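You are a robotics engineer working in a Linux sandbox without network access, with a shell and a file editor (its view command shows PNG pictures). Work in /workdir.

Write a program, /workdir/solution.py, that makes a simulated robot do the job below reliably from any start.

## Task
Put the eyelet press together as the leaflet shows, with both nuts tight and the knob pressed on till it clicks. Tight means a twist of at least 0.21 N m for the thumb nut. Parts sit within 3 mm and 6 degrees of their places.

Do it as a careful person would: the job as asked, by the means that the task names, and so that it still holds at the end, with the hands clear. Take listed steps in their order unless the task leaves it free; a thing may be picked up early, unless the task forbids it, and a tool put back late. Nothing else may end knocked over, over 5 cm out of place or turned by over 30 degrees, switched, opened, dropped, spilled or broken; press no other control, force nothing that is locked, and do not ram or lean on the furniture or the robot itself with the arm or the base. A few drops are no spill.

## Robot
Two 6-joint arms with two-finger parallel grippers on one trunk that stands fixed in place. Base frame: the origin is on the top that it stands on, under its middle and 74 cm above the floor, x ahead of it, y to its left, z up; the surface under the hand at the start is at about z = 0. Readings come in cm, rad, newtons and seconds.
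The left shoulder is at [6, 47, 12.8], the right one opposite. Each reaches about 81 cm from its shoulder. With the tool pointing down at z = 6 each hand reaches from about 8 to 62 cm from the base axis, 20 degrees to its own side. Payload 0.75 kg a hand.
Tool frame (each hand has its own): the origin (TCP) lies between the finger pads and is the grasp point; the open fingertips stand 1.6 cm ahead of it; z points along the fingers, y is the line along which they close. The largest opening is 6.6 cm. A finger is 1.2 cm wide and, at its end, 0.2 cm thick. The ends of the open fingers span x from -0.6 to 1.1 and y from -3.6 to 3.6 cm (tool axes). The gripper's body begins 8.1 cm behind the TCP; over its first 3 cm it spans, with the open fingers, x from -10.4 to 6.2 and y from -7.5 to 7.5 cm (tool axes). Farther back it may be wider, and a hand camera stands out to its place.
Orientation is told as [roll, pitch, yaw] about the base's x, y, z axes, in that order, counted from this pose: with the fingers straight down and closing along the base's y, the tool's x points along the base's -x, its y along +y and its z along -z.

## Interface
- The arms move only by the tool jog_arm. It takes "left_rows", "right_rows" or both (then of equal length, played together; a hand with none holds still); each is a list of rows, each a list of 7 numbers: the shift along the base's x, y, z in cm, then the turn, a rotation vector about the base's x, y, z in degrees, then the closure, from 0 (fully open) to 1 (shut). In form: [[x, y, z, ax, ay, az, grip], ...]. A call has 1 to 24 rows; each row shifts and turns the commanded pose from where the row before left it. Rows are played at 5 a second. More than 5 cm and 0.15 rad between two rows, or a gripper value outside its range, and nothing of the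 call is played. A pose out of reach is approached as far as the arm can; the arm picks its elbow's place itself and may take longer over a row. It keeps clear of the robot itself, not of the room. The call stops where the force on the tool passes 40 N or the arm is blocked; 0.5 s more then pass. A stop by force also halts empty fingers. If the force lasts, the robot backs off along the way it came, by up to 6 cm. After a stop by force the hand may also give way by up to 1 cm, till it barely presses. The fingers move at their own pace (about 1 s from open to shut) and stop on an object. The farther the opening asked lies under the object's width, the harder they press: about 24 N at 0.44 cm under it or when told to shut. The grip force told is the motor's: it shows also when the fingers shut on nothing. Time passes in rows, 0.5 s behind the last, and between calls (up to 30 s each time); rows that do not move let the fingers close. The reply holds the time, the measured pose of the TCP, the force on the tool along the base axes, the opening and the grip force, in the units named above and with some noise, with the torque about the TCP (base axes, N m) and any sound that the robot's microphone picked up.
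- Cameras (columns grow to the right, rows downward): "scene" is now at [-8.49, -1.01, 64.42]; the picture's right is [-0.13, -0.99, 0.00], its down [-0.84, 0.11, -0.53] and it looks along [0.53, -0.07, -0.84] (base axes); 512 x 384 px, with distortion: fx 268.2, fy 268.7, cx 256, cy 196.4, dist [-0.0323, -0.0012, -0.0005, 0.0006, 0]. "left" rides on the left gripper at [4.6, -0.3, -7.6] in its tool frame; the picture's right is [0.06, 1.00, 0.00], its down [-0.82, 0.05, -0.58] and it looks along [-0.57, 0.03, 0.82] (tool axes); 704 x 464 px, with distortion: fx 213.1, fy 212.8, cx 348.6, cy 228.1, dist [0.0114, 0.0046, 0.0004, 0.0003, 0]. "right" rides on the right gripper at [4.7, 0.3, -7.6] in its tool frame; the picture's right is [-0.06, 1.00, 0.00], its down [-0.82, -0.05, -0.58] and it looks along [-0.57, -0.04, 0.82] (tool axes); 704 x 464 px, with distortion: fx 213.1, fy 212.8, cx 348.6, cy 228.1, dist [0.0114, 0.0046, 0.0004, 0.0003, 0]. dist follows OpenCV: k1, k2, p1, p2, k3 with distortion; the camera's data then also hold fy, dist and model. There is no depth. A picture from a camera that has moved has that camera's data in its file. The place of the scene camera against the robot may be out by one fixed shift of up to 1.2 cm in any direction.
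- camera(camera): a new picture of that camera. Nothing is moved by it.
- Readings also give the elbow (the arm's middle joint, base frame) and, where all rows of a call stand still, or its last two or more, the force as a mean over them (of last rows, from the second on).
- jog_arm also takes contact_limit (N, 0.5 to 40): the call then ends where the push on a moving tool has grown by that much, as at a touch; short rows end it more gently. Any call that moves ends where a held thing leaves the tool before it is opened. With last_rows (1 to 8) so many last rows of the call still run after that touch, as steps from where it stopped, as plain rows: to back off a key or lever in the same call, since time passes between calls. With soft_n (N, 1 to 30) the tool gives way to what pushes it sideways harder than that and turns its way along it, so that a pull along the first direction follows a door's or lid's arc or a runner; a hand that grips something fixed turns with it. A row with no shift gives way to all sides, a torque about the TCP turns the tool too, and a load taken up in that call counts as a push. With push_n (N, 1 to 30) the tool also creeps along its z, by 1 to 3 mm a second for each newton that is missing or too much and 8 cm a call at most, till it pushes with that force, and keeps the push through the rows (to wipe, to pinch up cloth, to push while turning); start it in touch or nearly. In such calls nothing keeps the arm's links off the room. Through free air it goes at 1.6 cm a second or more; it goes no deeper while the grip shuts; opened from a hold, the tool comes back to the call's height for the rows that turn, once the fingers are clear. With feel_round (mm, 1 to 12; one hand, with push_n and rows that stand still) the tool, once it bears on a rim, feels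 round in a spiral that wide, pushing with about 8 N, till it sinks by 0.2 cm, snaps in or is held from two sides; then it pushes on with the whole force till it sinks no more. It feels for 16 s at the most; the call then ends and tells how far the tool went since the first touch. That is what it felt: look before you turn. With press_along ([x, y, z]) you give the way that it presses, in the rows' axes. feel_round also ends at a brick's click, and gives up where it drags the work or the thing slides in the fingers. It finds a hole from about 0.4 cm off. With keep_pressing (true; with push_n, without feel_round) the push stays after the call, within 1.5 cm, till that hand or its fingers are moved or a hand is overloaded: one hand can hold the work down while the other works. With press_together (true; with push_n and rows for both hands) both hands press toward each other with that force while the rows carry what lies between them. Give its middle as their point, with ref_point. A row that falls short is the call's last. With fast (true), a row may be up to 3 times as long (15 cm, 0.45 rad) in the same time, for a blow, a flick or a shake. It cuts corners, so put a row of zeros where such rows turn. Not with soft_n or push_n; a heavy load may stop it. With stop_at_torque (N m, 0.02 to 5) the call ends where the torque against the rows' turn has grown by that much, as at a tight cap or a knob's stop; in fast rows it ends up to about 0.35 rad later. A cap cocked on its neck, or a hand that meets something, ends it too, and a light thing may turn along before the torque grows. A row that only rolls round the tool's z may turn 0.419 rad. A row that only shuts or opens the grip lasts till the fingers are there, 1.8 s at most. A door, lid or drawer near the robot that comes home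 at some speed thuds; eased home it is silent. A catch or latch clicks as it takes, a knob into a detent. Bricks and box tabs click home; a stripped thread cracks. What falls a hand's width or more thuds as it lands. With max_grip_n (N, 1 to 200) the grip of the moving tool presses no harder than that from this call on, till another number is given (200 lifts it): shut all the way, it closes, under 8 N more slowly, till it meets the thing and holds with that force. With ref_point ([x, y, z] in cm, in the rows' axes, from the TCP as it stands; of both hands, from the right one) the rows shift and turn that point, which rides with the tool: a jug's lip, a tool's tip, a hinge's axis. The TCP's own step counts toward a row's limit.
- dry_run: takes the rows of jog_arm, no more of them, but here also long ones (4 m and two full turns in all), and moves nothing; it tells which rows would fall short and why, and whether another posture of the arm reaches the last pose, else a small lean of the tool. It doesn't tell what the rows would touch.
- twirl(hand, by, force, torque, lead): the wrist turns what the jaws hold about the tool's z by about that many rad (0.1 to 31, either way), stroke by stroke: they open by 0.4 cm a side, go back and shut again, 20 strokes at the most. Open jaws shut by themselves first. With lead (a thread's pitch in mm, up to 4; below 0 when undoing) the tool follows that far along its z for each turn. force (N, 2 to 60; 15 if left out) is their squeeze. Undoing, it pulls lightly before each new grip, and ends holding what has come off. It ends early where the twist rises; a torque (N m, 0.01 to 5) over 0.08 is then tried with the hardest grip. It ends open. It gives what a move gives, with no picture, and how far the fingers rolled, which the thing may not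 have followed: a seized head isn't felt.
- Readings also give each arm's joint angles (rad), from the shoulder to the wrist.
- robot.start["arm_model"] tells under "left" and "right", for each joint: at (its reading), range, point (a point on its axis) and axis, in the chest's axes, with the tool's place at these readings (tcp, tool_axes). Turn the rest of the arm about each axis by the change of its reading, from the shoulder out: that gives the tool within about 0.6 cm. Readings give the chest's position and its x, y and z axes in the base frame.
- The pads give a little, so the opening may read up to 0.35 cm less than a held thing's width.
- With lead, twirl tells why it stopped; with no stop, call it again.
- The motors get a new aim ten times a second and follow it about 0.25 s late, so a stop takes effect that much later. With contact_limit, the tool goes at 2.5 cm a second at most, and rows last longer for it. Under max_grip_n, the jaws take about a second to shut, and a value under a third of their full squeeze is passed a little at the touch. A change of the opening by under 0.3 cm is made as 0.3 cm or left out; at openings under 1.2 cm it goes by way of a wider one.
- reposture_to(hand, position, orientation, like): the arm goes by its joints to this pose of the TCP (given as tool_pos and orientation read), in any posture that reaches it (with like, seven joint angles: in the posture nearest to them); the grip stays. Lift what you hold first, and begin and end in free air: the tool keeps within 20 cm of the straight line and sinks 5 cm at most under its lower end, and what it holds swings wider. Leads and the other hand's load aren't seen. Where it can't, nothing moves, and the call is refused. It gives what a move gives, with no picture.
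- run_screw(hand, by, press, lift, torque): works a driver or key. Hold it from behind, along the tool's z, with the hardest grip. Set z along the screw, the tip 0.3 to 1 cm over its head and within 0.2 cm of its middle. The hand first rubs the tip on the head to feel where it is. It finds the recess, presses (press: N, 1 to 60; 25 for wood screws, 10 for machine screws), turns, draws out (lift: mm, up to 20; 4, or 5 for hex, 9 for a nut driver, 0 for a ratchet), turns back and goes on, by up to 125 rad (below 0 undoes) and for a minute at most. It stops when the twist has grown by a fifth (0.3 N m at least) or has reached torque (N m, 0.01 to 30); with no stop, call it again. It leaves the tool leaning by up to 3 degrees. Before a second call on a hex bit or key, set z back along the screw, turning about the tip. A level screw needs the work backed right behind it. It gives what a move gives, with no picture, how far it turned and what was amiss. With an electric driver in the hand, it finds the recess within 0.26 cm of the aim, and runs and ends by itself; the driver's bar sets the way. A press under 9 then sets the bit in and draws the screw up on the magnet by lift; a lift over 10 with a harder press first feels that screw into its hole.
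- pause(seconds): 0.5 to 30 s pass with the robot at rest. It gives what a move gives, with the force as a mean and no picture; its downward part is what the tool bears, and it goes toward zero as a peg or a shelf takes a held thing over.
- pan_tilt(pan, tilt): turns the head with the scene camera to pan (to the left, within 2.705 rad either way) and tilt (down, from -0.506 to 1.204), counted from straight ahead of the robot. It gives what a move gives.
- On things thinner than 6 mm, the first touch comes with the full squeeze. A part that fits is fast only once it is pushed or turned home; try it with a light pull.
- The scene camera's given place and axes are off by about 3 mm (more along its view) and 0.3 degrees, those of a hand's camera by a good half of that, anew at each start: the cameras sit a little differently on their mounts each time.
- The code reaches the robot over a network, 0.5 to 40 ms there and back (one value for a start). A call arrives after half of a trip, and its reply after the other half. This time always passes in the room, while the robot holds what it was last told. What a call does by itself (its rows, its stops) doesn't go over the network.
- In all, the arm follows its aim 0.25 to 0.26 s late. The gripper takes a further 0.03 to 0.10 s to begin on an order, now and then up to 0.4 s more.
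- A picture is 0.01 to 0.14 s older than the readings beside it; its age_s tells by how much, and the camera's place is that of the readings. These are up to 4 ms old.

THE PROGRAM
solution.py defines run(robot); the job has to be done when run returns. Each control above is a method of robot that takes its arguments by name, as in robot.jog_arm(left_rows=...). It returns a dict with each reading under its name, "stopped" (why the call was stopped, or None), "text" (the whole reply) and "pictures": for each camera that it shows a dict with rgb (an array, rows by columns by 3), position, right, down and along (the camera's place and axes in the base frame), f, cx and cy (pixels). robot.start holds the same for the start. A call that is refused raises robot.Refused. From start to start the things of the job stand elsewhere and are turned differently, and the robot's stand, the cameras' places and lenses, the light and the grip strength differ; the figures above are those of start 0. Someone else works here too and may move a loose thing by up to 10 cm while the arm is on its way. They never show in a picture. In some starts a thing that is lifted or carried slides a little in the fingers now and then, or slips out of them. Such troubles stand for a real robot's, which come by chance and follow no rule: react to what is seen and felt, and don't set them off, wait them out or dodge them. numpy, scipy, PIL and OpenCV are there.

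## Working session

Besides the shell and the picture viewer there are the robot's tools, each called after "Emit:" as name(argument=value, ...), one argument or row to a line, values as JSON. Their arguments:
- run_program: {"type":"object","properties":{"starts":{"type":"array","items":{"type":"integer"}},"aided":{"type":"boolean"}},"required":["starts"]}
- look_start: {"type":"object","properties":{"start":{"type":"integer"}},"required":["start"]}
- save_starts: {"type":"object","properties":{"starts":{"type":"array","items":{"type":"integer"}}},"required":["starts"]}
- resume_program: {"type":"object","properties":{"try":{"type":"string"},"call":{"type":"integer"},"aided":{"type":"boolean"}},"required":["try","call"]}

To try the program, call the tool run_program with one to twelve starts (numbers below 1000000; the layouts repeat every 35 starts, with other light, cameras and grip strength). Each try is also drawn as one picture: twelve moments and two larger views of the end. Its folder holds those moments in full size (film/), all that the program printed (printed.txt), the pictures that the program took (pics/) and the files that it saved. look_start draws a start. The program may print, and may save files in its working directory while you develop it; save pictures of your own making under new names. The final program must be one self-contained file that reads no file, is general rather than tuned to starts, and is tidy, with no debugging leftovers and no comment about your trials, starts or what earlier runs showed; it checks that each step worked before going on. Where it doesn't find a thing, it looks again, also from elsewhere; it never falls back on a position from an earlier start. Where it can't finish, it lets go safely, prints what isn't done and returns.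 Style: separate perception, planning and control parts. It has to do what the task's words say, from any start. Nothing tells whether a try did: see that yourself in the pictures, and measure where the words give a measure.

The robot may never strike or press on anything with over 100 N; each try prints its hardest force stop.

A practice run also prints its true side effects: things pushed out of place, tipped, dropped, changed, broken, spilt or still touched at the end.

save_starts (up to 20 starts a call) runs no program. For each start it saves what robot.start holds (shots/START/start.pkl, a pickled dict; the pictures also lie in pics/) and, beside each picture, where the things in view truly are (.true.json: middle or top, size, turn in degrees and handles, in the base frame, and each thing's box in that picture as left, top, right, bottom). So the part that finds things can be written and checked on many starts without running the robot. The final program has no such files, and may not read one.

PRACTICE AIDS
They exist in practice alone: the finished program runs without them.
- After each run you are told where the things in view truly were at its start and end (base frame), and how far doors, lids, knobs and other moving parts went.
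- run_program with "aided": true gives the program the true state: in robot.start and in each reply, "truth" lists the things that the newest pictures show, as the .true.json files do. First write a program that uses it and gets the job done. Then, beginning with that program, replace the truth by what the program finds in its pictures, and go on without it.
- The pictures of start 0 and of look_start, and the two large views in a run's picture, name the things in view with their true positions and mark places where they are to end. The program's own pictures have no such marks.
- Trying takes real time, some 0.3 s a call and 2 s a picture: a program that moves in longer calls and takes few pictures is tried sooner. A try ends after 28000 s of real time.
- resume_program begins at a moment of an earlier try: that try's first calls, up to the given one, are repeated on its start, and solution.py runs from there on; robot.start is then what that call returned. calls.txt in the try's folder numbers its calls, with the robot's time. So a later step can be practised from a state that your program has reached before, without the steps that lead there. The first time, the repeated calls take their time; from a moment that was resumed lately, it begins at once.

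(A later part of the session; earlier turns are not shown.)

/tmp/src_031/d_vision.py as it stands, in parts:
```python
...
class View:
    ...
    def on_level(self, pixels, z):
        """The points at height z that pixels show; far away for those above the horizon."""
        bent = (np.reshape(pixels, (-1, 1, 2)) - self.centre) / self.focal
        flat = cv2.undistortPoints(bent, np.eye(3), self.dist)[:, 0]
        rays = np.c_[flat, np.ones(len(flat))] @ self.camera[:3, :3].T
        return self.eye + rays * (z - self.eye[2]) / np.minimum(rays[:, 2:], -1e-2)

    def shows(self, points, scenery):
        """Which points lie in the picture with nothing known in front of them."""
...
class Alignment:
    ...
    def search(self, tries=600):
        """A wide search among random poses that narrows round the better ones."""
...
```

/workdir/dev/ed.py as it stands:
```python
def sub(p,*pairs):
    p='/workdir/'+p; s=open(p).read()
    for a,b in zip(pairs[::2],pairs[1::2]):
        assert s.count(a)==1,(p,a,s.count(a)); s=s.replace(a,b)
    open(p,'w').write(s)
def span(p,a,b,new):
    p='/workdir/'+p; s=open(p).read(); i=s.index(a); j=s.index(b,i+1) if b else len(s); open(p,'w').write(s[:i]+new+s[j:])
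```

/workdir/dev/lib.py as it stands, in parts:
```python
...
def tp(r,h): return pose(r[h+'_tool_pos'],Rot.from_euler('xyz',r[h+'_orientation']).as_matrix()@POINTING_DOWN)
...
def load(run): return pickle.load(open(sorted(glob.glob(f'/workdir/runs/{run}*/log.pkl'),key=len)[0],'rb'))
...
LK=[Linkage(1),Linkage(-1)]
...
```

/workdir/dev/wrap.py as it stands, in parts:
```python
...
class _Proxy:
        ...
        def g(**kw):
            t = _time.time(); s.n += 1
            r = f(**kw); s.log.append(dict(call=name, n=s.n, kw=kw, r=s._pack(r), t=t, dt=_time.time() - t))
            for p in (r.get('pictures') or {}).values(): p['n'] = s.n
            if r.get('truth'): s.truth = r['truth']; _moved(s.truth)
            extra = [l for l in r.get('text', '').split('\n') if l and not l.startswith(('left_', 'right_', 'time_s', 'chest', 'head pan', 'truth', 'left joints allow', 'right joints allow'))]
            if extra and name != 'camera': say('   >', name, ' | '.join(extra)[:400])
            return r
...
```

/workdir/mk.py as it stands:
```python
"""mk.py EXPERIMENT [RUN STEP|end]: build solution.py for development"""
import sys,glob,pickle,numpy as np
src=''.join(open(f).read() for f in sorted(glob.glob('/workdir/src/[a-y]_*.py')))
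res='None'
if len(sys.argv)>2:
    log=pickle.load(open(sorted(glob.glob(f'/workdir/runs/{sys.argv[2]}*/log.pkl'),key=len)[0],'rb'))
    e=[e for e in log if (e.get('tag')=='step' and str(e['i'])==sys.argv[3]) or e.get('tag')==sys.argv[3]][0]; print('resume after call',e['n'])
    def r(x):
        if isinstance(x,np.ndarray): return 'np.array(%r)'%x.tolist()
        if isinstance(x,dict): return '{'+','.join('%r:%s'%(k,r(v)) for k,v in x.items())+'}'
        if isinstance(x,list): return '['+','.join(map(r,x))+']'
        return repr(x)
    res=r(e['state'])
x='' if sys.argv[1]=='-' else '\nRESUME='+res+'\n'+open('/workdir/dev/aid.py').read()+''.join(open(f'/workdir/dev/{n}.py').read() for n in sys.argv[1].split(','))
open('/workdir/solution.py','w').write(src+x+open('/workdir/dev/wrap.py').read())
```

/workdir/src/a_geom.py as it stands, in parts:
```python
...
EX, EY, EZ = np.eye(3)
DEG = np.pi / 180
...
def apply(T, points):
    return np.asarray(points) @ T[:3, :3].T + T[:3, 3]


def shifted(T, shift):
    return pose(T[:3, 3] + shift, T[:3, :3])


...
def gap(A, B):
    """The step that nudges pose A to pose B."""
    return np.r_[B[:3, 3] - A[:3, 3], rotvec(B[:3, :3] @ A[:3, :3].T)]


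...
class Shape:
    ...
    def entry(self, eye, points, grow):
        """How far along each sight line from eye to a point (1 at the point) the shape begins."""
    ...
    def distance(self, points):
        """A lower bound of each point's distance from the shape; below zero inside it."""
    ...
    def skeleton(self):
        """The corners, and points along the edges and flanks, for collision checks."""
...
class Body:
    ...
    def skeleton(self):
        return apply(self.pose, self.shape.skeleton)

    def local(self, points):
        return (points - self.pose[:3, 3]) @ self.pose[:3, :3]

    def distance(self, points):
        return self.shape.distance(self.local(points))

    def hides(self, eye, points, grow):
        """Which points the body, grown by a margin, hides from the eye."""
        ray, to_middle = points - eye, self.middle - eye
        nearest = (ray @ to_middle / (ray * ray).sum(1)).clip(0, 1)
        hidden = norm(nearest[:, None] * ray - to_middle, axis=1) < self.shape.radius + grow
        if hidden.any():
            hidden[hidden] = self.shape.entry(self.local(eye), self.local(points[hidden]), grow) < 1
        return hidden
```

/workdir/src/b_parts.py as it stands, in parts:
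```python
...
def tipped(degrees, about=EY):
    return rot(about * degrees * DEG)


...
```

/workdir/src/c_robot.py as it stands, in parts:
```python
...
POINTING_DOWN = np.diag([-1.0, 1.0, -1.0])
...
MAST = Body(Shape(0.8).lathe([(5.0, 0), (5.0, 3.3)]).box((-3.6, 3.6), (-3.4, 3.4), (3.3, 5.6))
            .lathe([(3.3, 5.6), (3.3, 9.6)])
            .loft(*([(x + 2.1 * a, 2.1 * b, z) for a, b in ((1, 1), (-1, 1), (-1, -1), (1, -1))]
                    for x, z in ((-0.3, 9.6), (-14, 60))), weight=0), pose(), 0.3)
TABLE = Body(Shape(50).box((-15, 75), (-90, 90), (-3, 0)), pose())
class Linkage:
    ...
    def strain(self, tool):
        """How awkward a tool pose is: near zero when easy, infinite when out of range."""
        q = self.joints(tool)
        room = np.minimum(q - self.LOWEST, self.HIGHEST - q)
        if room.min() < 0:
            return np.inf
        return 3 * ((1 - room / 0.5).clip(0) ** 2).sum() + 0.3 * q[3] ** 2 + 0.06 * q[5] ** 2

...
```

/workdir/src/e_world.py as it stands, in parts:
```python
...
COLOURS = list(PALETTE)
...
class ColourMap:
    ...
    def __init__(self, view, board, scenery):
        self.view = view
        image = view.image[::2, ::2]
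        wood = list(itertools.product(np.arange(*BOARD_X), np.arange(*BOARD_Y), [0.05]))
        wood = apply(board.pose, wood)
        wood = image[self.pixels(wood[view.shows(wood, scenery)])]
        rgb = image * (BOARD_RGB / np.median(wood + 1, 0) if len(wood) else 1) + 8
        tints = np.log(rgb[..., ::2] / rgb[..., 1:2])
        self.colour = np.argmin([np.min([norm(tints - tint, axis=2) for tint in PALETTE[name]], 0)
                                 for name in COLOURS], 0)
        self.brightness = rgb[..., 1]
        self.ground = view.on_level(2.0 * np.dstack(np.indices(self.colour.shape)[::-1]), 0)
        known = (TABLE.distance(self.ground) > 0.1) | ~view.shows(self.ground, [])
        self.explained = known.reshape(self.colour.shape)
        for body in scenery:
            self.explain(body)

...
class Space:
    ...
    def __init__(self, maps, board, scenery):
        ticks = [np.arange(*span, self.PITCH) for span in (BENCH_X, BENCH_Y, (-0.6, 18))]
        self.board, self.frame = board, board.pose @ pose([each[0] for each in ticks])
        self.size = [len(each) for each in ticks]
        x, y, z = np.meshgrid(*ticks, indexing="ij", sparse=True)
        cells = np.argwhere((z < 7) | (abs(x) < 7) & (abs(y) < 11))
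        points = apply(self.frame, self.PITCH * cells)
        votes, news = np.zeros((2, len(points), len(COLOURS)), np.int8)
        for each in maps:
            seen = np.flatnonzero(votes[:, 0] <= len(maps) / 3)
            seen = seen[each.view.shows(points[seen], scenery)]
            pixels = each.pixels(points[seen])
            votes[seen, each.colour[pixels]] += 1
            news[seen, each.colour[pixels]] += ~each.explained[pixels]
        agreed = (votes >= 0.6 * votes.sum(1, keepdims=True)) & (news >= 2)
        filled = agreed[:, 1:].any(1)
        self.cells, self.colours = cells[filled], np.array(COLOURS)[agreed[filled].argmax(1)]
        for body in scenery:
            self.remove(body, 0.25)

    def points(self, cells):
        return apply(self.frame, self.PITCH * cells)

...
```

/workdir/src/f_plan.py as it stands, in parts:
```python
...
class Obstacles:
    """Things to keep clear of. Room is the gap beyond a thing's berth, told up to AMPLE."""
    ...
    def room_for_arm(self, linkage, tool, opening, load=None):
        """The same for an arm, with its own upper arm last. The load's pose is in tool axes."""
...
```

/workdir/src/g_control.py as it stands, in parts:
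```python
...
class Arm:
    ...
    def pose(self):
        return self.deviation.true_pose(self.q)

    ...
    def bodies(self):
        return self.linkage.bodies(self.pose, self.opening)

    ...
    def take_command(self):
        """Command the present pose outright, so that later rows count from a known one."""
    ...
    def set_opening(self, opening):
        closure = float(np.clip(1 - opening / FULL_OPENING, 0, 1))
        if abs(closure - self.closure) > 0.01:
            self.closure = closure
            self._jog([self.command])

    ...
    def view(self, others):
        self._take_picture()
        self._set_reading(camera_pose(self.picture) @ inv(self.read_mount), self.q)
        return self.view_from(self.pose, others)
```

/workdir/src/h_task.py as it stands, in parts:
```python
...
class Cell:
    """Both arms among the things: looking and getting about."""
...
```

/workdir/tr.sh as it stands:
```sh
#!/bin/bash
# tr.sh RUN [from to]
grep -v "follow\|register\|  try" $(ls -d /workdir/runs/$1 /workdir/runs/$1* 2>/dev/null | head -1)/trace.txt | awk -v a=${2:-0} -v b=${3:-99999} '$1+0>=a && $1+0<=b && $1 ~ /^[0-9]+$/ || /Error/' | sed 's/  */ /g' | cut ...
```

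```bash
cd /workdir && cat > /tmp/e.py <<'E'
exec(open('dev/ed.py').read())
sub('src/a_geom.py','''        if hidden.any():
            hidden[hidden] = self.shape.entry(self.local(eye), self.local(points[hidden]), grow) < 1
''','''        near = np.flatnonzero(hidden)
        for first in range(0, len(near), 2000):
            some = near[first:first + 2000]
            hidden[some] = self.shape.entry(self.local(eye), self.local(points[some]), grow) < 1
''')
W='src/e_world.py'
span(W,'        points = apply(self.frame, self.PITCH * cells)\n        votes','        for body in scenery:\n            self.remove','''        colours = np.concatenate([self._vote(self.points(some), maps, scenery)
                                  for some in np.array_split(cells, 24)])
        self.cells, self.colours = cells[colours > 0], np.array(COLOURS)[colours[colours > 0]]
''')
sub(W,'''    def points(self, cells):
''','''    @staticmethod
    def _vote(points, maps, scenery):
        """For each point the colour that most views agree on, or else that of the bench."""
        votes, news = np.zeros((2, len(points), len(COLOURS)), np.int8)
        for each in maps:
            seen = np.flatnonzero(votes[:, 0] <= len(maps) / 3)
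            seen = seen[each.view.shows(points[seen], scenery)]
            pixels = each.pixels(points[seen])
            votes[seen, each.colour[pixels]] += 1
            news[seen, each.colour[pixels]] += ~each.explained[pixels]
        return ((votes >= 0.6 * votes.sum(1, keepdims=True)) & (news >= 2)).argmax(1)

    def points(self, cells):
''','''                                 for name in COLOURS], 0)
        self.brightness = rgb[..., 1]
        self.ground = view.on_level(2.0 * np.dstack(np.indices(self.colour.shape)[::-1]), 0)
''','''                                 for name in COLOURS], 0).astype(np.int8)
        self.brightness = rgb[..., 1].astype(np.int16)
        pixels = 2.0 * np.dstack(np.indices(self.colour.shape)[::-1])
        self.ground = view.on_level(pixels, 0).astype(np.float32)
''')
E
python3 /tmp/e.py && python3 /tmp/m.py; W=170 ./tr.sh 033_start59 130 240
```

```text
import peak 84 now 84 t 0.5
loaded peak 105 now 98 t 0.7
edges peak 213 now 213 t 1.2
maps peak 215 now 215 t 4.5
space peak 228 now 215 t 14.9
placed peak 331 now 213 t 79.5
140 slide 8,1,783 -0,1,701 -0,2,615 -1,5,537 -2,5,468 -3,9,382 -4,7,313 -2,8,231 -2,9,147 -3,9,71 -4,9,2 | 0.3 0.2 -0.2 F -0.2 1.1 3.1
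141 opening left 2.99 -> 3.04
144 refit return spring [ 0.2 -1.2 -1.5 mm -0.5 -0.5 -0.0] 1.08 at [ -0.1 61.7 19.9 mm -0.1 -0.3 0.0] [143, 144]
144 STEP 3 return spring real 725
144 plan L 0.5 | [15.1 36.5 1.7] lean 40 az -167 q5 -18 | [28.1 -4.2 5.4] lean 50 az 0 q5 -106 Seat 6.4s
145 opening left 3.40 -> 3.44
146 > jog_arm left hand out of reach, approached as far as the arm can: row 14 (row 14: the arm would meet the robot's body; short by 0.7 cm and 0.035 rad)
147 refit return spring [ 0.0 -1.7 -0.6 mm 0.2 -1.2 1.5] 0.95 at [-160.7 338.4 -2.3 mm -21.9 83.4 0.0] [147]
148 > jog_arm left hand out of reach, approached as far as the arm can: row 5 (row 5: the arm would meet the robot's body; short by 0.7 cm and 0.017 rad)
149 refit return spring [ -0.0 0.6 -0.6 mm -0.1 0.8 -1.5] 1.02 at [-160.7 339.0 -2.9 mm -19.9 84.7 0.0] [149]
150 !! MISHAP something is in the way of the left hand
150 aim -572,-118,350 | -0.6 -2.3 -3.4 F 0.8 -0.9 2.1
157 opening left 6.60 -> 6.60
187 INVENTORY 15 views 6s spr:98/90 bar:99 die:111 hea:101 nut:109 nut:101 plu:105 lev:104 pin:106/117 kno:107
187 plan L 0.5 | [15. 36.6 2. ] lean 40 az -165 q5 -18 | [28.1 -4.2 5.4] lean 50 az 0 q5 -106 Seat 4.8s
188 opening left 3.40 -> 3.41
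190 refit return spring [ 1.1 -0.6 1.6 mm -0.3 1.0 -0.7] 1.03 at [-115.0 350.2 2.7 mm 21.3 -86.4 0.0] [190]
192 refit return spring [ 0.3 0.1 0.1 mm -0.0 0.0 0.0] 0.81 at [-114.7 350.3 2.8 mm 21.3 -86.3 0.0] [192]
193 aim -1,6,0 | -0.0 -0.2 -0.1 F -0.3 0.6 5.7
194 > jog_arm left hand out of reach, approached as far as the arm can: row 2 (row 2: the arm would meet the robot's body; short by 0.6 cm and 0.0 rad)
194 slide 8,-5,214 | -0.1 -0.6 -0.1 F -0.8 0.1 11.5
195 !! MISHAP the fingers did not get round the return spring
201 opening left 6.60 -> 6.60
231 INVENTORY 15 views 4s spr:102/90 bar:100 die:107 hea:101 nut:109 nut:102 plu:104 lev:106 pin:107/117 kno:108
231 plan L 0.5 | [15.1 36.7 2. ] lean 40 az -165 q5 -18 | [28.1 -4.2 5.4] lean 50 az 0 q5 -106 Seat 3.6s
232 opening left 3.40 -> 3.41
234 refit return spring [ 0.2 -1.6 2.1 mm -1.6 6.1 -0.2] 1.01 at [-115.7 350.5 -0.7 mm 21.0 -81.0 -0.0] [234]
234 plan L 0.5 | [15.1 36.5 2. ] lean 40 az -165 q5 -18 | [28.1 -4.2 5.4] lean 50 az 0 q5 -106 Seat 3.5s
236 refit return spring [ -0.9 0.0 -5.2 mm 3.2 -12.5 -0.6] 0.92 at [-160.9 339.1 -0.8 mm -20.1 81.0 0.0] [236]
237 > jog_arm left hand out of reach, approached as far as the arm can: row 6 (row 6: the arm would meet the robot's body; short by 0.4 cm and 0.052 rad)
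238 refit return spring [ -0.2 -0.2 2.9 mm -2.9 11.4 0.1] 1.02 at [-116.7 350.1 -2.1 mm 20.6 -82.3 0.0] [238]
239 > jog_arm left hand out of reach, approached as far as the arm can: row 4 (row 4: the arm would meet the robot's body; short by 0.5 cm and 0.017 rad)
239 !! MISHAP something is in the way of the left hand
239 aim 16,8,134 | -1.0 4.4 0.1 F 1.1 0.6 -0.5
```

```bash
cd /workdir && for s in 37 39 44 48 65 68; do echo "== $s"; W=190 ./tr.sh 033_start$s | grep -B2 -A1 "MISHAP" | grep -v "^--"; W=150 ./tr.sh 033_start$s | grep " > " | grep -v snap; done
```

```text
== 37
101 opening left 0.00 -> 2.09
106 refit return spring [ -0.3 0.0 2.2 mm -3.4 -1.9 -0.0] 0.97 at [ 0.1 64.3 171.6 mm -2.3 -1.3 0.0] [105, 106]
107 !! MISHAP the return spring is held awkwardly
114 refit return spring [ 0.7 -0.6 0.2 mm -2.6 -2.8 -0.0] 0.88 at [121.5 140.9 13.4 mm -2.4 -2.6 0.0] [113, 114]
295 opening left 6.60 -> 6.58
298 refit press head [ 0.1 -1.6 0.2 mm 0.0 -0.1 0.1] 1.02 at [ -1.9 -2.5 163.3 mm -0.8 0.1 0.4] [297, 298]
300 !! MISHAP something is in the way of the right hand
300 aim -9,-12,-90 | -1.0 0.5 -0.1 F 3.9 6.5 -2.5
324 opening right 0.00 -> 4.18
329 refit press head [ 0.0 -0.6 0.1 mm -0.1 0.1 0.1] 1.03 at [ -1.4 -1.4 164.0 mm -0.7 0.2 0.2] [328, 329]
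332 !! MISHAP something is in the way of the right hand
332 aim 30,-19,-31 -1,-8,-74 | -0.7 0.3 0.1 F 4.2 7.6 -2.1
727 slide 10,22,78 | 1.5 -0.4 0.0 F 0.8 -1.1 5.2
728 slide 11,24,78 | 1.6 -0.5 -0.0 F 1.5 -1.0 6.0
728 !! MISHAP the lever knob stuck 0.8 cm short
735 refit lever knob [ 0.7 -0.5 0.3 mm -0.1 -0.1 0.0] 0.96 at [119.7 -221.5 13.8 mm -0.1 -0.1 0.0] [734, 735]
768 slide -10,-12,33 | 0.7 -0.6 -0.1 F 1.5 3.8 1.6
769 slide -7,-17,38 | 0.6 -0.5 -0.1 F 2.1 2.7 1.0
769 !! MISHAP the lever knob stuck 0.4 cm short
776 refit lever knob [ 0.1 0.4 0.1 mm 0.1 0.0 0.0] 0.87 at [119.2 -57.6 15.0 mm 0.4 0.0 -0.0] [775, 776]
== 39
301 slide -7,-2,97 -17,-0,-11 | 0.1 0.1 0.2 F 0.2 1.7 1.4
302 opening right 0.00 -> 0.00
302 !! MISHAP the fingers missed the thumb nut
305 opening right 0.85 -> 0.80
634 opening right 3.20 -> 3.18
638 refit plunger [ 0.2 0.4 -0.0 mm -0.1 0.0 0.0] 0.61 at [-79.0 -140.8 0.0 mm -0.1 0.0 0.0] [638]
638 !! MISHAP the plunger is not where it was
644 opening left 6.60 -> 6.54
678 refit plunger [ 0.1 -0.4 -0.1 mm -0.1 0.1 -0.0] 0.69 at [-79.4 -141.0 0.2 mm -0.2 0.0 0.0] [678]
680 refit plunger [ -0.0 0.1 -0.1 mm -0.1 0.1 -0.0] 0.55 at [-79.4 -140.9 0.2 mm -0.2 0.1 0.0] [680]
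680 !! MISHAP the plunger is not where it was
701 opening right 6.60 -> 6.61
717 opening right 3.20 -> 3.18
719 refit plunger [ 0.2 -0.2 -0.1 mm -0.1 0.0 -0.0] 0.59 at [-79.3 -140.7 0.2 mm -0.1 -0.0 -0.0] [719]
719 !! MISHAP the plunger is not where it was
740 opening right 6.60 -> 6.61
985 aim 20,-6,-15 -7,-2,2 | 0.1 -0.1 0.2 F 3.1 6.4 2.8
987 slide -5,2,28 -7,0,29 | 0.5 -0.2 0.2 F 2.6 5.1 3.9
988 !! MISHAP the lever knob would not go in
995 refit lever knob [ -0.3 0.1 0.1 mm -0.1 0.2 -0.0] 0.68 at [121.2 -309.0 16.4 mm -0.3 0.1 0.0] [994, 995]
== 44
253 opening left 6.60 -> 6.59
256 refit press head [ 0.1 0.1 0.1 mm -0.2 -0.0 -0.2] 0.83 at [ -1.8 -1.1 162.1 mm -1.2 0.1 0.1] [255, 256]
259 !! MISHAP something is in the way of the right hand
259 aim 35,-17,-23 -23,-6,-78 | -0.9 0.5 0.0 F 3.7 7.5 -2.2
== 48
126 slide 24,-34,877 | -0.9 -0.4 -0.0 F -0.1 0.3 10.6
127 slide 24,-35,876 | -0.9 -0.4 -0.0 F -0.3 1.3 10.7
127 !! MISHAP the return spring stuck 8.8 cm short
134 refit return spring [ 0.1 0.3 2.4 mm 0.1 0.0 -0.0] 0.72 at [121.7 141.5 17.4 mm 0.4 0.2 0.0] [133, 134]
604 opening right 6.60 -> 6.59
607 refit plunger [ 8.1 5.5 2.9 mm 7.3 -11.2 0.0] 1.02 at [-68.2 68.4 14.0 mm 11.2 -17.0 -0.0] [606, 607]
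607 !! MISHAP the plunger is held awkwardly
608 !! MISHAP something is in the way of the left hand
608 aim -95,-21,-6 | 0.1 0.5 -1.7 F -3.1 0.5 2.0
== 65
== 68
267 opening left 6.60 -> 6.57
270 refit press head [ 0.2 0.0 0.3 mm 0.2 -0.2 0.2] 1.01 at [ -4.3 -3.9 161.8 mm -1.0 0.4 0.1] [269, 270]
272 !! MISHAP something is in the way of the right hand
272 aim -7,-8,-72 | -0.8 0.3 0.0 F 5.6 8.8 -1.0
```

```bash
cd /workdir && W=190 ./tr.sh 033_start37 283 365; echo; W=190 ./tr.sh 033_start37 708 815; echo;  W=190 ./tr.sh 033_start39 925 1031 | grep -v opening
```

```text
285 refit press head [ -0.2 1.3 -0.2 mm -0.0 0.1 -0.2] 1.09 at [133.0 -306.7 0.1 mm -0.0 0.0 13.0] [285]
287 refit press head [ -0.2 0.1 0.1 mm 0.0 0.0 0.0] 1.09 at [132.8 -306.6 0.2 mm -0.0 0.0 13.0] [287]
288 aim -12,1,-5 | -0.1 0.2 0.0 F -0.3 0.3 1.5
290 slide -8,3,91 -1,2,-11 | -0.1 0.2 -0.1 F 0.6 -0.3 0.8
291 opening right 0.00 -> 4.18
295 opening left 6.60 -> 6.58
298 refit press head [ 0.1 -1.6 0.2 mm 0.0 -0.1 0.1] 1.02 at [ -1.9 -2.5 163.3 mm -0.8 0.1 0.4] [297, 298]
300 !! MISHAP something is in the way of the right hand
300 aim -9,-12,-90 | -1.0 0.5 -0.1 F 3.9 6.5 -2.5
307 refit press head [ 0.3 0.3 -0.4 mm -0.1 -0.0 -0.1] 1.04 at [119.3 -143.9 8.6 mm -1.0 0.3 -45.1] [306, 307]
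310 aim -23,-24,-45 -11,-6,-36 | -0.4 0.1 0.3 F 0.6 -0.7 -2.6
311 slide -0,1,12 | -0.2 -0.1 0.3 F -1.5 -0.1 5.2
312 opening right 5.03 -> 4.99
315 refit press head [ 0.3 0.7 0.2 mm 0.2 0.1 0.0] 1.09 at [120.2 -139.1 -0.1 mm -0.0 0.0 -44.6] [314, 315]
315 plan R 0.0 | [ 40.7 -12.1 5.8] lean 20 az 45 q5 -0 | [28.8 1.8 17. ] lean 20 az 90 q5 -31 Seat 0.1s
316 opening right 5.30 -> 5.28
318 refit press head [ -0.1 0.0 -0.3 mm 0.1 -0.1 0.1] 1.11 at [120.2 -139.1 -0.4 mm 0.1 -0.0 -44.5] [318]
320 refit press head [ 0.2 0.1 0.1 mm -0.0 -0.1 -0.0] 1.07 at [120.3 -139.0 -0.3 mm 0.2 -0.1 -44.5] [320]
321 aim 2,14,1 | 0.1 -0.2 0.3 F -2.3 -1.2 -0.4
323 slide 3,5,113 -2,-3,-3 | -0.1 -0.1 -0.1 F -3.6 -2.7 0.2
324 opening right 0.00 -> 4.18
329 refit press head [ 0.0 -0.6 0.1 mm -0.1 0.1 0.1] 1.03 at [ -1.4 -1.4 164.0 mm -0.7 0.2 0.2] [328, 329]
332 !! MISHAP something is in the way of the right hand
332 aim 30,-19,-31 -1,-8,-74 | -0.7 0.3 0.1 F 4.2 7.6 -2.1
339 refit press head [ 0.3 0.3 -0.1 mm 0.1 -0.1 -0.0] 1.04 at [119.8 -144.5 9.5 mm -0.7 0.3 -45.6] [338, 339]
342 aim -23,-24,-43 -10,-8,-28 | -0.1 0.2 -0.3 F 0.7 -0.1 -1.4
344 slide -4,-1,13 4,8,11 | 0.2 -0.2 -0.1 F -0.7 0.2 2.6
345 opening right 5.03 -> 4.99
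348 refit press head [ 0.1 0.5 0.3 mm -0.2 0.2 -0.1] 1.11 at [120.5 -138.8 -0.1 mm 0.0 -0.0 -45.1] [347, 348]
348 plan R 0.0 | [ 40.8 -12. 5.8] lean 20 az 45 q5 1 | [28.8 1.8 17. ] lean 20 az 90 q5 -31 Seat 0.0s
349 opening right 5.30 -> 5.28
351 refit press head [ 0.2 0.3 -0.4 mm 0.2 -0.1 0.1] 1.09 at [120.7 -138.5 -0.5 mm 0.2 -0.0 -45.0] [351]
353 refit press head [ -0.1 0.1 0.1 mm -0.0 0.0 0.0] 1.08 at [120.6 -138.4 -0.4 mm 0.2 -0.0 -44.9] [353]
354 aim 11,-0,-1 | -0.1 -0.0 -0.3 F -3.0 -2.7 0.8
356 slide 2,9,104 -7,9,5 | 0.1 0.0 0.2 F -3.0 -2.3 0.5
357 opening right 0.00 -> 4.18
362 refit press head [ 0.0 -0.4 -0.0 mm -0.1 0.0 -0.0] 1.06 at [ -1.6 -2.9 161.3 mm -1.1 0.4 -0.2] [361, 362]

710 refit lever knob [ -0.1 -0.2 1.2 mm -0.2 0.1 -0.0] 0.77 at [ -2.8 1.1 261.7 mm -0.5 -0.6 0.0] [709, 710]
711 refit cam lever [ 0.0 0.1 -0.1 mm 0.1 0.0 -0.0] 1.02 at [ -0.9 0.4 146.8 mm -0.3 -0.3 -0.3] [709, 710]
712 aim 2,-3,-28 | -0.3 -0.1 -0.0 F -0.4 1.7 1.0
713 slide 11,3,22 | 0.1 -0.2 -0.2 F 0.7 0.2 3.7
716 aim -10,5,12 -6,2,7 | 0.0 -0.0 -0.1 F -1.1 0.3 1.0
718 slide 8,5,22 8,8,21 | 0.3 -0.1 -0.2 F -0.5 0.0 2.7
720 aim 6,2,5 | 0.1 -0.1 -0.1 F -0.6 1.3 2.0
722 slide 14,8,20 18,7,18 | 0.5 -0.4 -0.3 F -0.6 -0.1 3.3
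723 slide 11,22,74 | 1.2 -0.3 0.1 F -0.3 1.0 6.5
724 slide 16,31,77 | 1.5 -0.5 -0.2 F 1.4 1.4 6.9
726 refit lever knob [ -0.5 -1.4 0.6 mm -0.1 0.0 0.0] 0.86 at [ -0.7 3.9 237.6 mm 1.3 -0.8 -0.0] [725, 726]
727 slide 10,22,78 | 1.5 -0.4 0.0 F 0.8 -1.1 5.2
728 slide 11,24,78 | 1.6 -0.5 -0.0 F 1.5 -1.0 6.0
728 !! MISHAP the lever knob stuck 0.8 cm short
735 refit lever knob [ 0.7 -0.5 0.3 mm -0.1 -0.1 0.0] 0.96 at [119.7 -221.5 13.8 mm -0.1 -0.1 0.0] [734, 735]
737 aim -4,-2,1 | -0.1 -0.1 -0.4 F 1.3 0.6 1.1
739 slide -6,-0,18 -10,-1,9 | -0.0 0.2 0.2 F -1.8 -0.6 4.0
740 opening right 3.69 -> 3.65
743 refit lever knob [ -0.7 0.3 -0.1 mm 0.0 -0.1 -0.0] 1.02 at [118.2 -219.7 -0.7 mm -0.0 0.0 -0.0] [742, 743]
743 plan R 0.0 | [ 40.6 -20.4 4.1] lean 30 az 90 q5 -91 | [28.5 1.8 26.9] lean 30 az 59 q5 7 Seat 0.6s
744 opening right 4.10 -> 4.06
746 refit lever knob [ 0.7 -0.6 -0.1 mm 0.0 -0.2 -0.0] 0.96 at [118.9 -220.4 -0.8 mm 0.0 -0.1 0.0] [746]
748 refit lever knob [ 0.3 1.8 -0.6 mm 2.6 -0.8 0.0] 1.02 at [119.3 -218.6 -1.4 mm 2.6 -1.0 0.0] [748]
749 aim -1,-9,1 | 0.0 -0.0 0.1 F 0.9 -0.2 1.3
751 slide 6,6,105 8,13,6 | 0.1 -0.4 -0.0 F -1.9 -1.1 1.2
752 opening right 0.00 -> 2.84
758 refit lever knob [ -0.6 -1.2 0.2 mm 0.0 0.1 0.0] 0.84 at [ -2.8 2.2 258.4 mm 1.7 -1.6 0.0] [757, 758]
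759 refit cam lever [ 0.1 -0.1 0.1 mm 0.1 0.1 0.0] 1.01 at [ -0.8 0.3 146.9 mm -0.2 -0.2 -0.3] [757, 758]
761 aim 7,-5,-14 1,-3,-5 | -0.0 0.0 -0.2 F 2.0 7.6 3.0
763 slide 5,-3,16 -6,-1,17 | 0.5 0.1 -0.1 F 2.5 6.2 3.7
764 slide 3,1,73 | 1.3 -0.7 -0.1 F 2.8 4.9 6.4
765 slide -3,-5,45 | 1.0 -0.5 0.1 F 2.2 4.4 2.1
767 refit lever knob [ -0.8 -1.1 0.7 mm 0.0 0.0 0.0] 0.76 at [ -2.0 -1.0 234.7 mm 1.0 -0.6 0.0] [766, 767]
768 slide -10,-12,33 | 0.7 -0.6 -0.1 F 1.5 3.8 1.6
769 slide -7,-17,38 | 0.6 -0.5 -0.1 F 2.1 2.7 1.0
769 !! MISHAP the lever knob stuck 0.4 cm short
776 refit lever knob [ 0.1 0.4 0.1 mm 0.1 0.0 0.0] 0.87 at [119.2 -57.6 15.0 mm 0.4 0.0 -0.0] [775, 776]
778 aim -12,-11,-10 | -0.2 0.3 0.0 F -0.3 -0.9 1.0
780 slide -9,-8,16 7,7,14 | 0.3 -0.3 -0.1 F 0.9 0.5 3.2
781 opening right 3.69 -> 3.65
784 refit lever knob [ -1.0 0.1 -0.4 mm -0.3 0.3 -0.0] 0.97 at [119.6 -59.1 -0.5 mm -0.0 -0.0 -0.0] [783, 784]
784 plan L 0.0 | [40.7 -3.9 4.2] lean 20 az -75 q5 25 | [28.6 2.1 26.9] lean 20 az -60 q5 -3 Seat 0.8s
785 opening left 4.10 -> 4.09
788 refit lever knob [ 0.1 0.7 -0.1 mm -0.0 -0.1 0.0] 0.81 at [119.7 -58.4 -0.6 mm -0.1 -0.1 0.0] [788]
790 refit lever knob [ 0.3 0.1 -0.1 mm 0.0 -0.1 0.0] 0.82 at [120.1 -58.3 -0.7 mm -0.1 -0.2 0.0] [790]
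791 aim -11,-2,-6 | 0.2 0.0 -0.1 F -3.4 6.2 0.5
793 slide 10,-21,109 11,-5,-2 | -0.4 -0.2 0.2 F -4.3 5.2 0.1
794 opening left 0.00 -> 2.84
797 opening right 6.60 -> 6.61
800 refit lever knob [ 0.5 -0.9 -0.8 mm -0.3 -0.1 -0.0] 0.90 at [ -1.9 2.3 257.1 mm 0.0 -0.1 -0.0] [799, 800]
801 refit cam lever [ 0.1 -0.3 -0.2 mm 0.1 0.1 -0.0] 0.98 at [ -0.7 0.0 146.7 mm -0.1 -0.1 -0.3] [799, 800]
803 aim 7,4,-6 2,2,-9 | 0.1 -0.3 0.1 F 2.2 -5.4 1.8
804 slide 5,1,-13 | 0.1 -0.3 0.0 F 3.2 -6.2 2.7
805 slide 3,2,-11 | 0.1 0.1 0.1 F 2.4 -5.8 2.5
808 > jog_arm heard: snap
810 opening left 3.69 -> 3.65
813 refit lever knob [ -1.6 1.0 1.5 mm -0.1 -0.1 0.0] 0.91 at [ -1.0 0.0 225.7 mm -0.5 -0.3 0.0] [812, 813]
815 END real 2189 s, in calls 1812 s

925 slide -0,-4,28 -4,-11,29 | 0.8 -0.1 0.0 F 2.4 4.7 5.3
928 aim -10,-12,-3 -5,-4,-2 | 0.1 0.0 -0.0 F 3.1 4.9 2.5
930 slide 2,-8,28 3,-7,29 | 0.8 -0.4 -0.2 F 2.0 4.9 4.1
934 refit lever knob [ -0.2 0.0 1.0 mm -0.0 -0.0 -0.0] 0.78 at [ -2.5 2.7 244.0 mm -0.2 -1.8 0.0] [933, 934]
935 refit cam lever [ 0.3 -0.0 0.2 mm -0.0 0.2 -0.0] 0.81 at [ -0.5 1.6 147.7 mm -0.8 -0.9 5.8] [933, 934]
937 aim 10,2,-4 6,4,-1 | -0.1 -0.2 -0.0 F 2.6 6.0 3.1
938 slide 1,6,36 | 0.5 -0.0 0.2 F 1.9 4.4 3.7
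942 aim 5,5,-13 -12,-1,-9 4,-6,4 | 0.3 -0.2 0.0 F 1.9 5.7 2.5
943 slide 5,2,38 | 0.8 -0.4 -0.2 F 2.0 4.4 4.7
946 aim 3,7,-5 -1,-4,1 | -0.2 -0.1 0.0 F 2.8 6.2 3.0
947 slide -11,-8,34 | 0.5 0.1 0.1 F 2.7 5.6 5.2
950 refit lever knob [ 0.1 -0.0 -0.9 mm -0.0 0.0 -0.0] 0.78 at [ -3.2 -0.2 243.2 mm -0.5 -1.0 -0.0] [949, 950]
951 refit cam lever [ -0.0 -0.1 0.1 mm 0.0 0.0 -0.0] 0.85 at [ -0.5 1.5 147.9 mm -0.8 -0.9 5.8] [949, 950]
953 aim 21,-19,1 -5,5,-5 | 0.0 0.3 -0.1 F 2.0 6.3 2.5
955 slide -6,-1,26 -10,9,27 | 0.8 0.1 -0.2 F 2.0 5.4 4.1
960 aim -1,-8,-18 5,-11,5 -10,1,-13 3,4,1 | 0.1 0.1 0.1 F 2.4 5.4 2.2
962 slide 2,-5,24 -14,-17,26 | 0.5 -0.1 0.0 F 3.8 5.0 4.6
967 aim -9,2,-9 -15,6,-4 0,-9,9 -4,-8,-4 | -0.1 0.2 -0.2 F 2.4 6.3 2.8
969 slide 1,-1,27 -0,4,28 | 0.6 -0.1 -0.0 F 0.9 2.3 1.3
973 refit lever knob [ -0.3 -0.1 0.2 mm 0.1 0.1 0.0] 0.90 at [ -1.7 2.8 244.9 mm -0.1 -1.1 0.0] [972, 973]
974 refit cam lever [ 0.7 0.1 0.1 mm -0.0 0.3 -0.0] 0.85 at [ 0.1 1.5 147.9 mm -0.8 -0.7 5.8] [972, 973]
976 aim 5,-5,-3 -3,2,3 | 0.1 -0.1 -0.0 F 2.3 6.2 2.9
978 slide -4,2,27 0,-6,28 | 0.7 -0.4 -0.1 F 2.0 4.7 3.2
980 aim 5,-2,2 | -0.1 0.1 -0.1 F 2.7 6.3 3.3
982 slide 3,-1,28 -2,-4,30 | 0.6 -0.2 0.2 F 2.8 4.4 4.0
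985 aim 20,-6,-15 -7,-2,2 | 0.1 -0.1 0.2 F 3.1 6.4 2.8
987 slide -5,2,28 -7,0,29 | 0.5 -0.2 0.2 F 2.6 5.1 3.9
988 !! MISHAP the lever knob would not go in
995 refit lever knob [ -0.3 0.1 0.1 mm -0.1 0.2 -0.0] 0.68 at [121.2 -309.0 16.4 mm -0.3 0.1 0.0] [994, 995]
997 aim -15,-3,-19 | -0.1 0.2 0.2 F -1.0 -0.9 0.5
999 slide -6,-8,19 -8,-4,14 | 0.1 0.2 0.1 F 1.7 -0.4 6.2
1003 refit lever knob [ 0.2 -0.2 -0.2 mm -0.1 -0.1 0.0] 0.82 at [119.3 -310.5 -0.4 mm 0.0 0.1 0.0] [1002, 1003]
1003 plan R 0.0 | [ 36.1 -33.9 4.2] lean 20 az -15 q5 66 | [23.9 -2.7 27. ] lean 20 az 63 q5 3 Seat 0.5s
1006 refit lever knob [ -0.6 0.3 -0.2 mm -0.0 -0.0 0.0] 0.74 at [118.8 -310.2 -0.6 mm -0.0 0.1 0.0] [1006]
1008 refit lever knob [ 1.8 -0.9 -0.8 mm -1.5 -2.6 0.0] 0.82 at [120.5 -311.1 -1.4 mm -1.5 -2.5 0.0] [1008]
1009 aim -0,-8,3 | -0.2 0.0 -0.0 F 0.0 0.2 2.4
1011 slide 3,-3,94 5,-8,5 | -0.2 -0.0 0.3 F 1.2 -0.3 1.8
1017 refit lever knob [ -0.8 -1.6 1.0 mm 0.1 -0.1 0.0] 0.79 at [ -0.5 3.1 261.3 mm 1.8 -1.8 0.0] [1016, 1017]
1018 refit cam lever [ 0.1 -1.5 -1.2 mm 0.5 0.4 -4.7] 0.86 at [ 0.2 0.0 146.7 mm -0.2 -0.2 1.1] [1016, 1017]
1020 aim -5,-10,-4 2,1,1 | -0.1 -0.0 -0.2 F 2.5 5.2 2.1
1021 slide 4,-6,-7 | -0.1 -0.0 -0.2 F 2.4 4.2 0.9
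1022 slide 5,-10,-5 | -0.2 -0.1 -0.0 F 2.3 5.4 1.7
1024 > jog_arm heard: snap
1029 refit lever knob [ -0.4 0.2 -0.7 mm 0.7 0.1 0.0] 0.86 at [ 0.3 -0.1 225.7 mm 0.2 -0.2 0.0] [1028, 1029]
1031 END real 2781 s, in calls 2167 s
```

```bash
cd /workdir && cat > /tmp/c.py <<'E'
exec(open('/workdir/dev/lib.py').read())
log=load('033_start59')
for e in log:
    if e['call']=='jog_arm' and 'would meet' in e['r']['text']:
        r=e['r']; T=tp(r,'left'); b=LK[0].bodies(T,r['left_opening']); sk=b[2].skeleton
        d=b[5].distance(sk); i=d.argmin(); u=b[4].distance(sk); j=u.argmin()
        print(e['n'],T[:3,3],'base %.1f'%d[i],b[2].shape.skeleton[i],sk[i]-[6,47,0],'upper %.1f'%u[j],b[2].shape.skeleton[j],'fing %.1f'%min(b[5].distance(f.skeleton).min() for f in b[:2]), {k:v for k,v in r.items() if not k.startswith(('left_','right_','text','chest','head','time'))} if e['n']==146 else '')
E
python3 /tmp/c.py; python3 show.py 033_start39 638 680 719 -z3; cat show.py | head -20
cat > /tmp/d.py <<'E'
import re,glob,numpy as np,collections
D=collections.defaultdict(list)
for f in glob.glob('/workdir/runs/033*/trace.txt'):
    held=None;k=None
    for l in open(f):
        if 'STEP' in l: k=' '.join(l.split()[3:-2])
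        m=re.search(r'opening (\w+) (\S+) -> (\S+)',l)
        if m and m[2]=='0.00': held=m[1]
        elif m and m[1]==held: held=None
        m=re.search(r'follow (\w+) (\d+) \[(.*) mm(.*)\]',l)
        if m and int(m[2])>7: D[k if m[1]==held else None].append([float(x) for x in re.findall(r'-?[\d.]+',m[3]+m[4])])
for k,v in D.items(): print(k,len(v),np.median(v,0).round(1),np.std(v,0).round(1))
E
python3 /tmp/d.py
```

```text
146 [16.2  37.03  8.43] base 9.6 [ 0.27  7.5  -8.1 ] [13.33 -1.74 15.1 ] upper 9.4 [ 2.1  7.5 -8.1] fing 4.7 {'stopped': None, 'left hand out of reach, approached as far as the arm can': "row 14 (row 14: the arm would meet the robot's body; short by 0.7 cm and 0.035 rad)", "left joints allow a turn about the tool's z of": [3.491, -2.618], 'pictures': {}}
148 [14.19 36.62  9.96] base 9.5 [-2.3  7.5 -8.1] [13.15 -1.72 15.2 ] upper 8.0 [ 2.1  7.5 -8.1] fing 4.0 
194 [16.71 36.92  3.7 ] base 6.6 [ 2.1  7.5 -8.1] [12.47 -2.13 11.44] upper 9.6 [ 2.1  7.5 -8.1] fing 2.4 
237 [16.85 37.07  5.02] base 7.0 [ 2.1  7.5 -8.1] [11.36 -2.32 13.27] upper 8.4 [ 2.1  7.5 -8.1] fing 3.3 
239 [16.84 37.07  5.01] base 7.0 [ 2.1  7.5 -8.1] [11.33 -2.33 13.27] upper 8.4 [ 2.1  7.5 -8.1] fing 3.3 
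323 [16.77 36.95  4.73] base 6.7 [ 2.1  7.5 -8.1] [11.29 -2.4  12.95] upper 8.3 [ 2.1  7.5 -8.1] fing 3.1 
367 [16.09 36.69  2.85] base 6.2 [ 2.1  7.5 -8.1] [12.33 -2.51 10.63] upper 9.5 [ 2.1  7.5 -8.1] fing 1.7 
410 [16.73 37.02  4.33] base 6.5 [ 2.1  7.5 -8.1] [11.61 -2.21 12.4 ] upper 8.6 [ 2.1  7.5 -8.1] fing 2.7 
411 [16.72 37.02  4.33] base 6.5 [ 2.1  7.5 -8.1] [11.6  -2.21 12.4 ] upper 8.6 [ 2.1  7.5 -8.1] fing 2.7 
456 [16.13 36.71  2.93] base 6.1 [ 2.1  7.5 -8.1] [12.15 -2.47 10.74] upper 9.3 [ 2.1  7.5 -8.1] fing 1.8 
"""show.py RUN N [N..] [RUN2 N..] [-r] [-zZOOM]: overlay of the refit noted at call N (or of picture N)"""
exec(open('/workdir/dev/lib.py').read())
ims=[]; raw='-r' in sys.argv; z=[float(a[2:]) for a in sys.argv if a.startswith('-z')]; z=z[0] if z else 1
for a in [a for a in sys.argv[1:] if a[0]!='-']:
    if a[0]=='0' or '_' in a: log=load(a); continue
    n=int(a); E=[e for e in log if e.get('tag')=='refit' and e['n']==n and e['part'] is not None]
    if E and '-f' not in sys.argv:
        e=E[-1]; w=world_of(e['state']); p=w.parts[e['part']]
        for k in e['pics']:
            v=view_of(log,k); sc=z*min(6,110/(213*max(p.shape.radius,2.2)/norm(v.eye-p.middle))*(1.4 if p.shape.radius>4 else 1))
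            ims.append(label(draw(v,[] if raw else [p]+[b for b in w.fixture if b is not p],w.things,sc,(400,330),p.middle),str(k)))
    else:
        e=[e for e in log if e.get('tag')=='view' and e['pic']==n][-1]; w=world_of(e['state']); ims.append(label(draw(view_of(log,n),[] if raw else w.things,[],z),str(n)))
sheet(ims,2 if len(ims) in(2,4) or ims[0].shape[1]>600 else 3)
None 341 [-0.3  0.  -0.1  0.   0.   0. ] [2.2 1.3 3.9 0.2 0.2 0.3]
edge guide 7 [-0.4  0.6  0.4  0.2  0.1  0.2] [1.1 0.9 1.5 0.2 0.1 0.3]
bottom die 7 [-1.8 -0.7 -1.6  0.1  0.1 -0.1] [1.3 1.6 1.6 0.2 0.1 0.2]
return spring 17 [-0.7  0.8 -1.   0.1  0.1  0. ] [1.9 1.1 1.1 0.1 0.2 0.2]
ram bar 6 [-2.4  0.2 -4.8  0.6  0.4 -0.3] [1.7 1.3 1.7 0.1 0.1 0.2]
top die 7 [-1.8 -0.4 -1.8  0.1  0.1 -0.1] [1.  1.7 1.4 0.2 0.1 0.1]
press head 14 [-1.2 -0.4 -5.1 -0.8  0.3  0. ] [1.7 1.9 1.3 0.2 0.2 0.3]
thumb nut 12 [-0.1 -0.  -0.6 -0.   0.   0.1] [1.2 1.7 3.  0.3 0.1 0.2]
plunger 12 [-0.6  1.4 -1.   0.2  0.1 -0. ] [1.3 0.9 1.5 0.2 0.2 0.3]
cam lever 6 [-0.9 -0.4 -5.2 -0.4  0.2 -0.1] [0.8 0.9 2.5 0.5 0.1 0.3]
pivot pin 8 [ 0.  -0.5 -0.4  0.  -0.1  0.2] [1.1 1.3 1.3 0.1 0.1 0.2]
lever knob 12 [-0.4 -0.5 -0.1  0.   0.   0. ] [1.1 1.5 0.8 0.1 0.2 0.2]
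```

View /workdir/view/a.png

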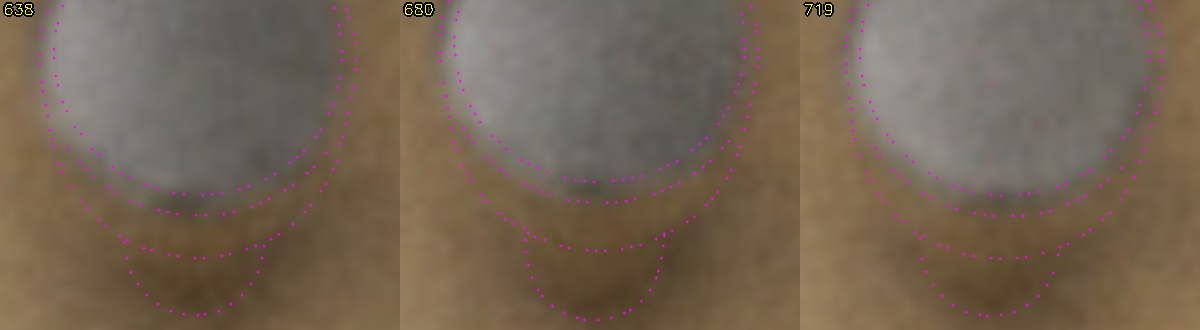

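```bash
cd /workdir && cat dev/aid.py | head -50; cat dev/x9.py; cat > dev/x10.py <<'E'

def run(robot):
    cell=Cell(robot); arm=cell.arms[0]; rnd=np.random.default_rng(1); out=[]
    for a in cell.arms: a.take_command()
    ob=Obstacles([TABLE,MAST,arm.bodies[-1]]); T0=arm.command
    while len(out)<1500:
        mast=len(out)%3==2
        r=rnd.uniform(5,16) if mast else rnd.uniform(11,24); a=rnd.uniform(-60,140) if mast else rnd.uniform(-130,60)
        p=np.array([0,0,0] if mast else [6,47,0])+tipped(a,EZ)@EX*r+EZ*(rnd.uniform(1.5,8) if rnd.random()<.7 else rnd.uniform(8,30))
        T=pose(p,tipped(rnd.uniform(0,65),tipped(rnd.uniform(0,360),EZ)@EX)@tipped(rnd.uniform(0,360),EZ)@POINTING_DOWN)
        if arm.linkage.strain(T)>4: continue
        room=ob.room_for_arm(arm.linkage,T,3.5)
        if room.min()<0 or (room[1:].min()>2.9 and rnd.random()<.6): continue
        U=shifted(T,12*EZ+(0 if mast else 5)*tipped(a,EZ)@EX)
        rows=[np.r_[g[:3],g[3:]/DEG,0.47].tolist() for g in (gap(T0,U),gap(U,T))]
        if not out: arm.set_opening(3.5)
        rep=robot._r.dry_run(left_rows=rows); out.append((T,rep))
    _pickle.dump(out,open('dry.pkl','wb'))
E
python3 mk.py x10
```

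```text
KINDS={k.name:k for k in (EDGE_GUIDE,BOTTOM_DIE,SPRING,RAM,TOP_DIE,HEAD,NUT,PLUNGER,LEVER,PIN,KNOB)}
def aided_world(w,th):
    bd=[t for t in th if t['name']=='bottom die'][0]['centre']; B=pose([bd[0]-3,bd[1]-16,.9])
    w.place_bed(B); w.leaflet=Body(leaflet_shape(),B@pose([23.5,0,-.9]),0.8)
    for t in th:
        if t['name'] in KINDS:
            k=KINDS[t['name']]; p=next(p for p in w.parts if p.kind is k and p.pose is None)
            R=rot(EZ*(t['yaw']+90)*DEG)@tipped(-t['tilt']); p.pose=pose(np.array(t['centre'])-R@k.shape.middle,R)
def restore(c,st):
    w=c.world; w.place_bed(st['bed']); w.leaflet.pose=st['leaflet']
    for p,T in zip(w.parts,st['parts']): p.pose=T
    for i in st['seated']: w.fix(w.parts[i])
    for a,d in zip(c.arms,st['arms']):
        a.deviation.state,a.deviation.covariance=d['state'].copy(),d['cov'].copy()
        for k in ('mount','read_mount','command','trim','closure'): setattr(a,k,d[k])
        a._take_picture()
def tell(c,name,arm=None):
    for a in ([arm] if arm else c.arms): c.look(a)
    say('TRUTH',[(t['centre'],t['tilt'],t['yaw']) for t in _P.truth if t['name']==name])
def run(robot):
    A=Assembler(robot); restore(A.cell,RESUME); A.ATTEMPTS=4
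    for st in LEAFLET[len(A.world.seated):]: A.do(st)
    A.end()
```

Emit:
run_program(
  starts=[0],
  aided=true,
)

```text
start 0: the program ran to its end; ended at 43 s after 1503 calls; force stops 0; side effects: none; picture: runs/034_start0/film.png
truly, at the start (base frame, cm): bottom die middle [27.0, 13.0, 5.2], turned -90.0 degrees; edge guide middle [15.3, 32.3, 1.8], turned -54.0 degrees; return spring middle [21.7, 14.9, 3.2], turned 108.0 degrees; return spring middle [8.5, 18.6, 2.3], turned 45.0 degrees; ram bar middle [41.3, 28.5, 1.7], turned -64.0 degrees; top die middle [30.9, 33.9, 3.2], turned 144.0 degrees; press head middle [27.9, -40.6, 4.0], turned 79.0 degrees; plunger middle [29.8, 28.9, 3.4], turned 144.0 degrees; cam lever middle [36.1, -3.3, 5.5], turned 162.0 degrees; pivot pin middle [28.6, -29.0, 3.1], turned -92.0 degrees; thumb nut middle [15.4, -26.5, 1.7], turned 1.0 degrees; thumb nut middle [7.7, -24.0, 0.8], turned -30.0 degrees; lever knob middle [7.1, -31.8, 1.8], turned 28.0 degrees; packing card middle [52.5, 74.8, 6.4], turned 0.0 degrees; roll of pouch cloth middle [50.4, -75.0, 4.2], turned -180.0 degrees; packing card middle [52.5, 78.4, 6.4], turned 0.0 degrees
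truly, at the end (base frame, cm): bottom die middle [27.0, 13.0, 5.2], turned -90.0 degrees; edge guide middle [15.3, 32.3, 1.8], turned -54.0 degrees; return spring middle [21.7, 14.9, 3.2], turned 108.0 degrees; return spring middle [8.5, 18.6, 2.3], turned 45.0 degrees; ram bar middle [41.3, 28.5, 1.7], turned -64.0 degrees; top die middle [30.9, 33.9, 3.2], turned 144.0 degrees; press head middle [27.9, -40.6, 4.0], turned 79.0 degrees; plunger middle [29.8, 28.9, 3.4], turned 144.0 degrees; cam lever middle [36.1, -3.3, 5.5], turned 162.0 degrees; pivot pin middle [28.6, -29.0, 3.1], turned -92.0 degrees; thumb nut middle [15.4, -26.5, 1.7], turned 1.0 degrees; thumb nut middle [7.7, -24.0, 0.8], turned -30.0 degrees; lever knob middle [7.1, -31.8, 1.8], turned 28.0 degrees; packing card middle [52.5, 74.8, 6.4], turned 0.0 degrees; roll of pouch cloth middle [50.4, -75.0, 4.2], turned -180.0 degrees; packing card middle [52.5, 78.4, 6.4], turned 0.0 degrees
```

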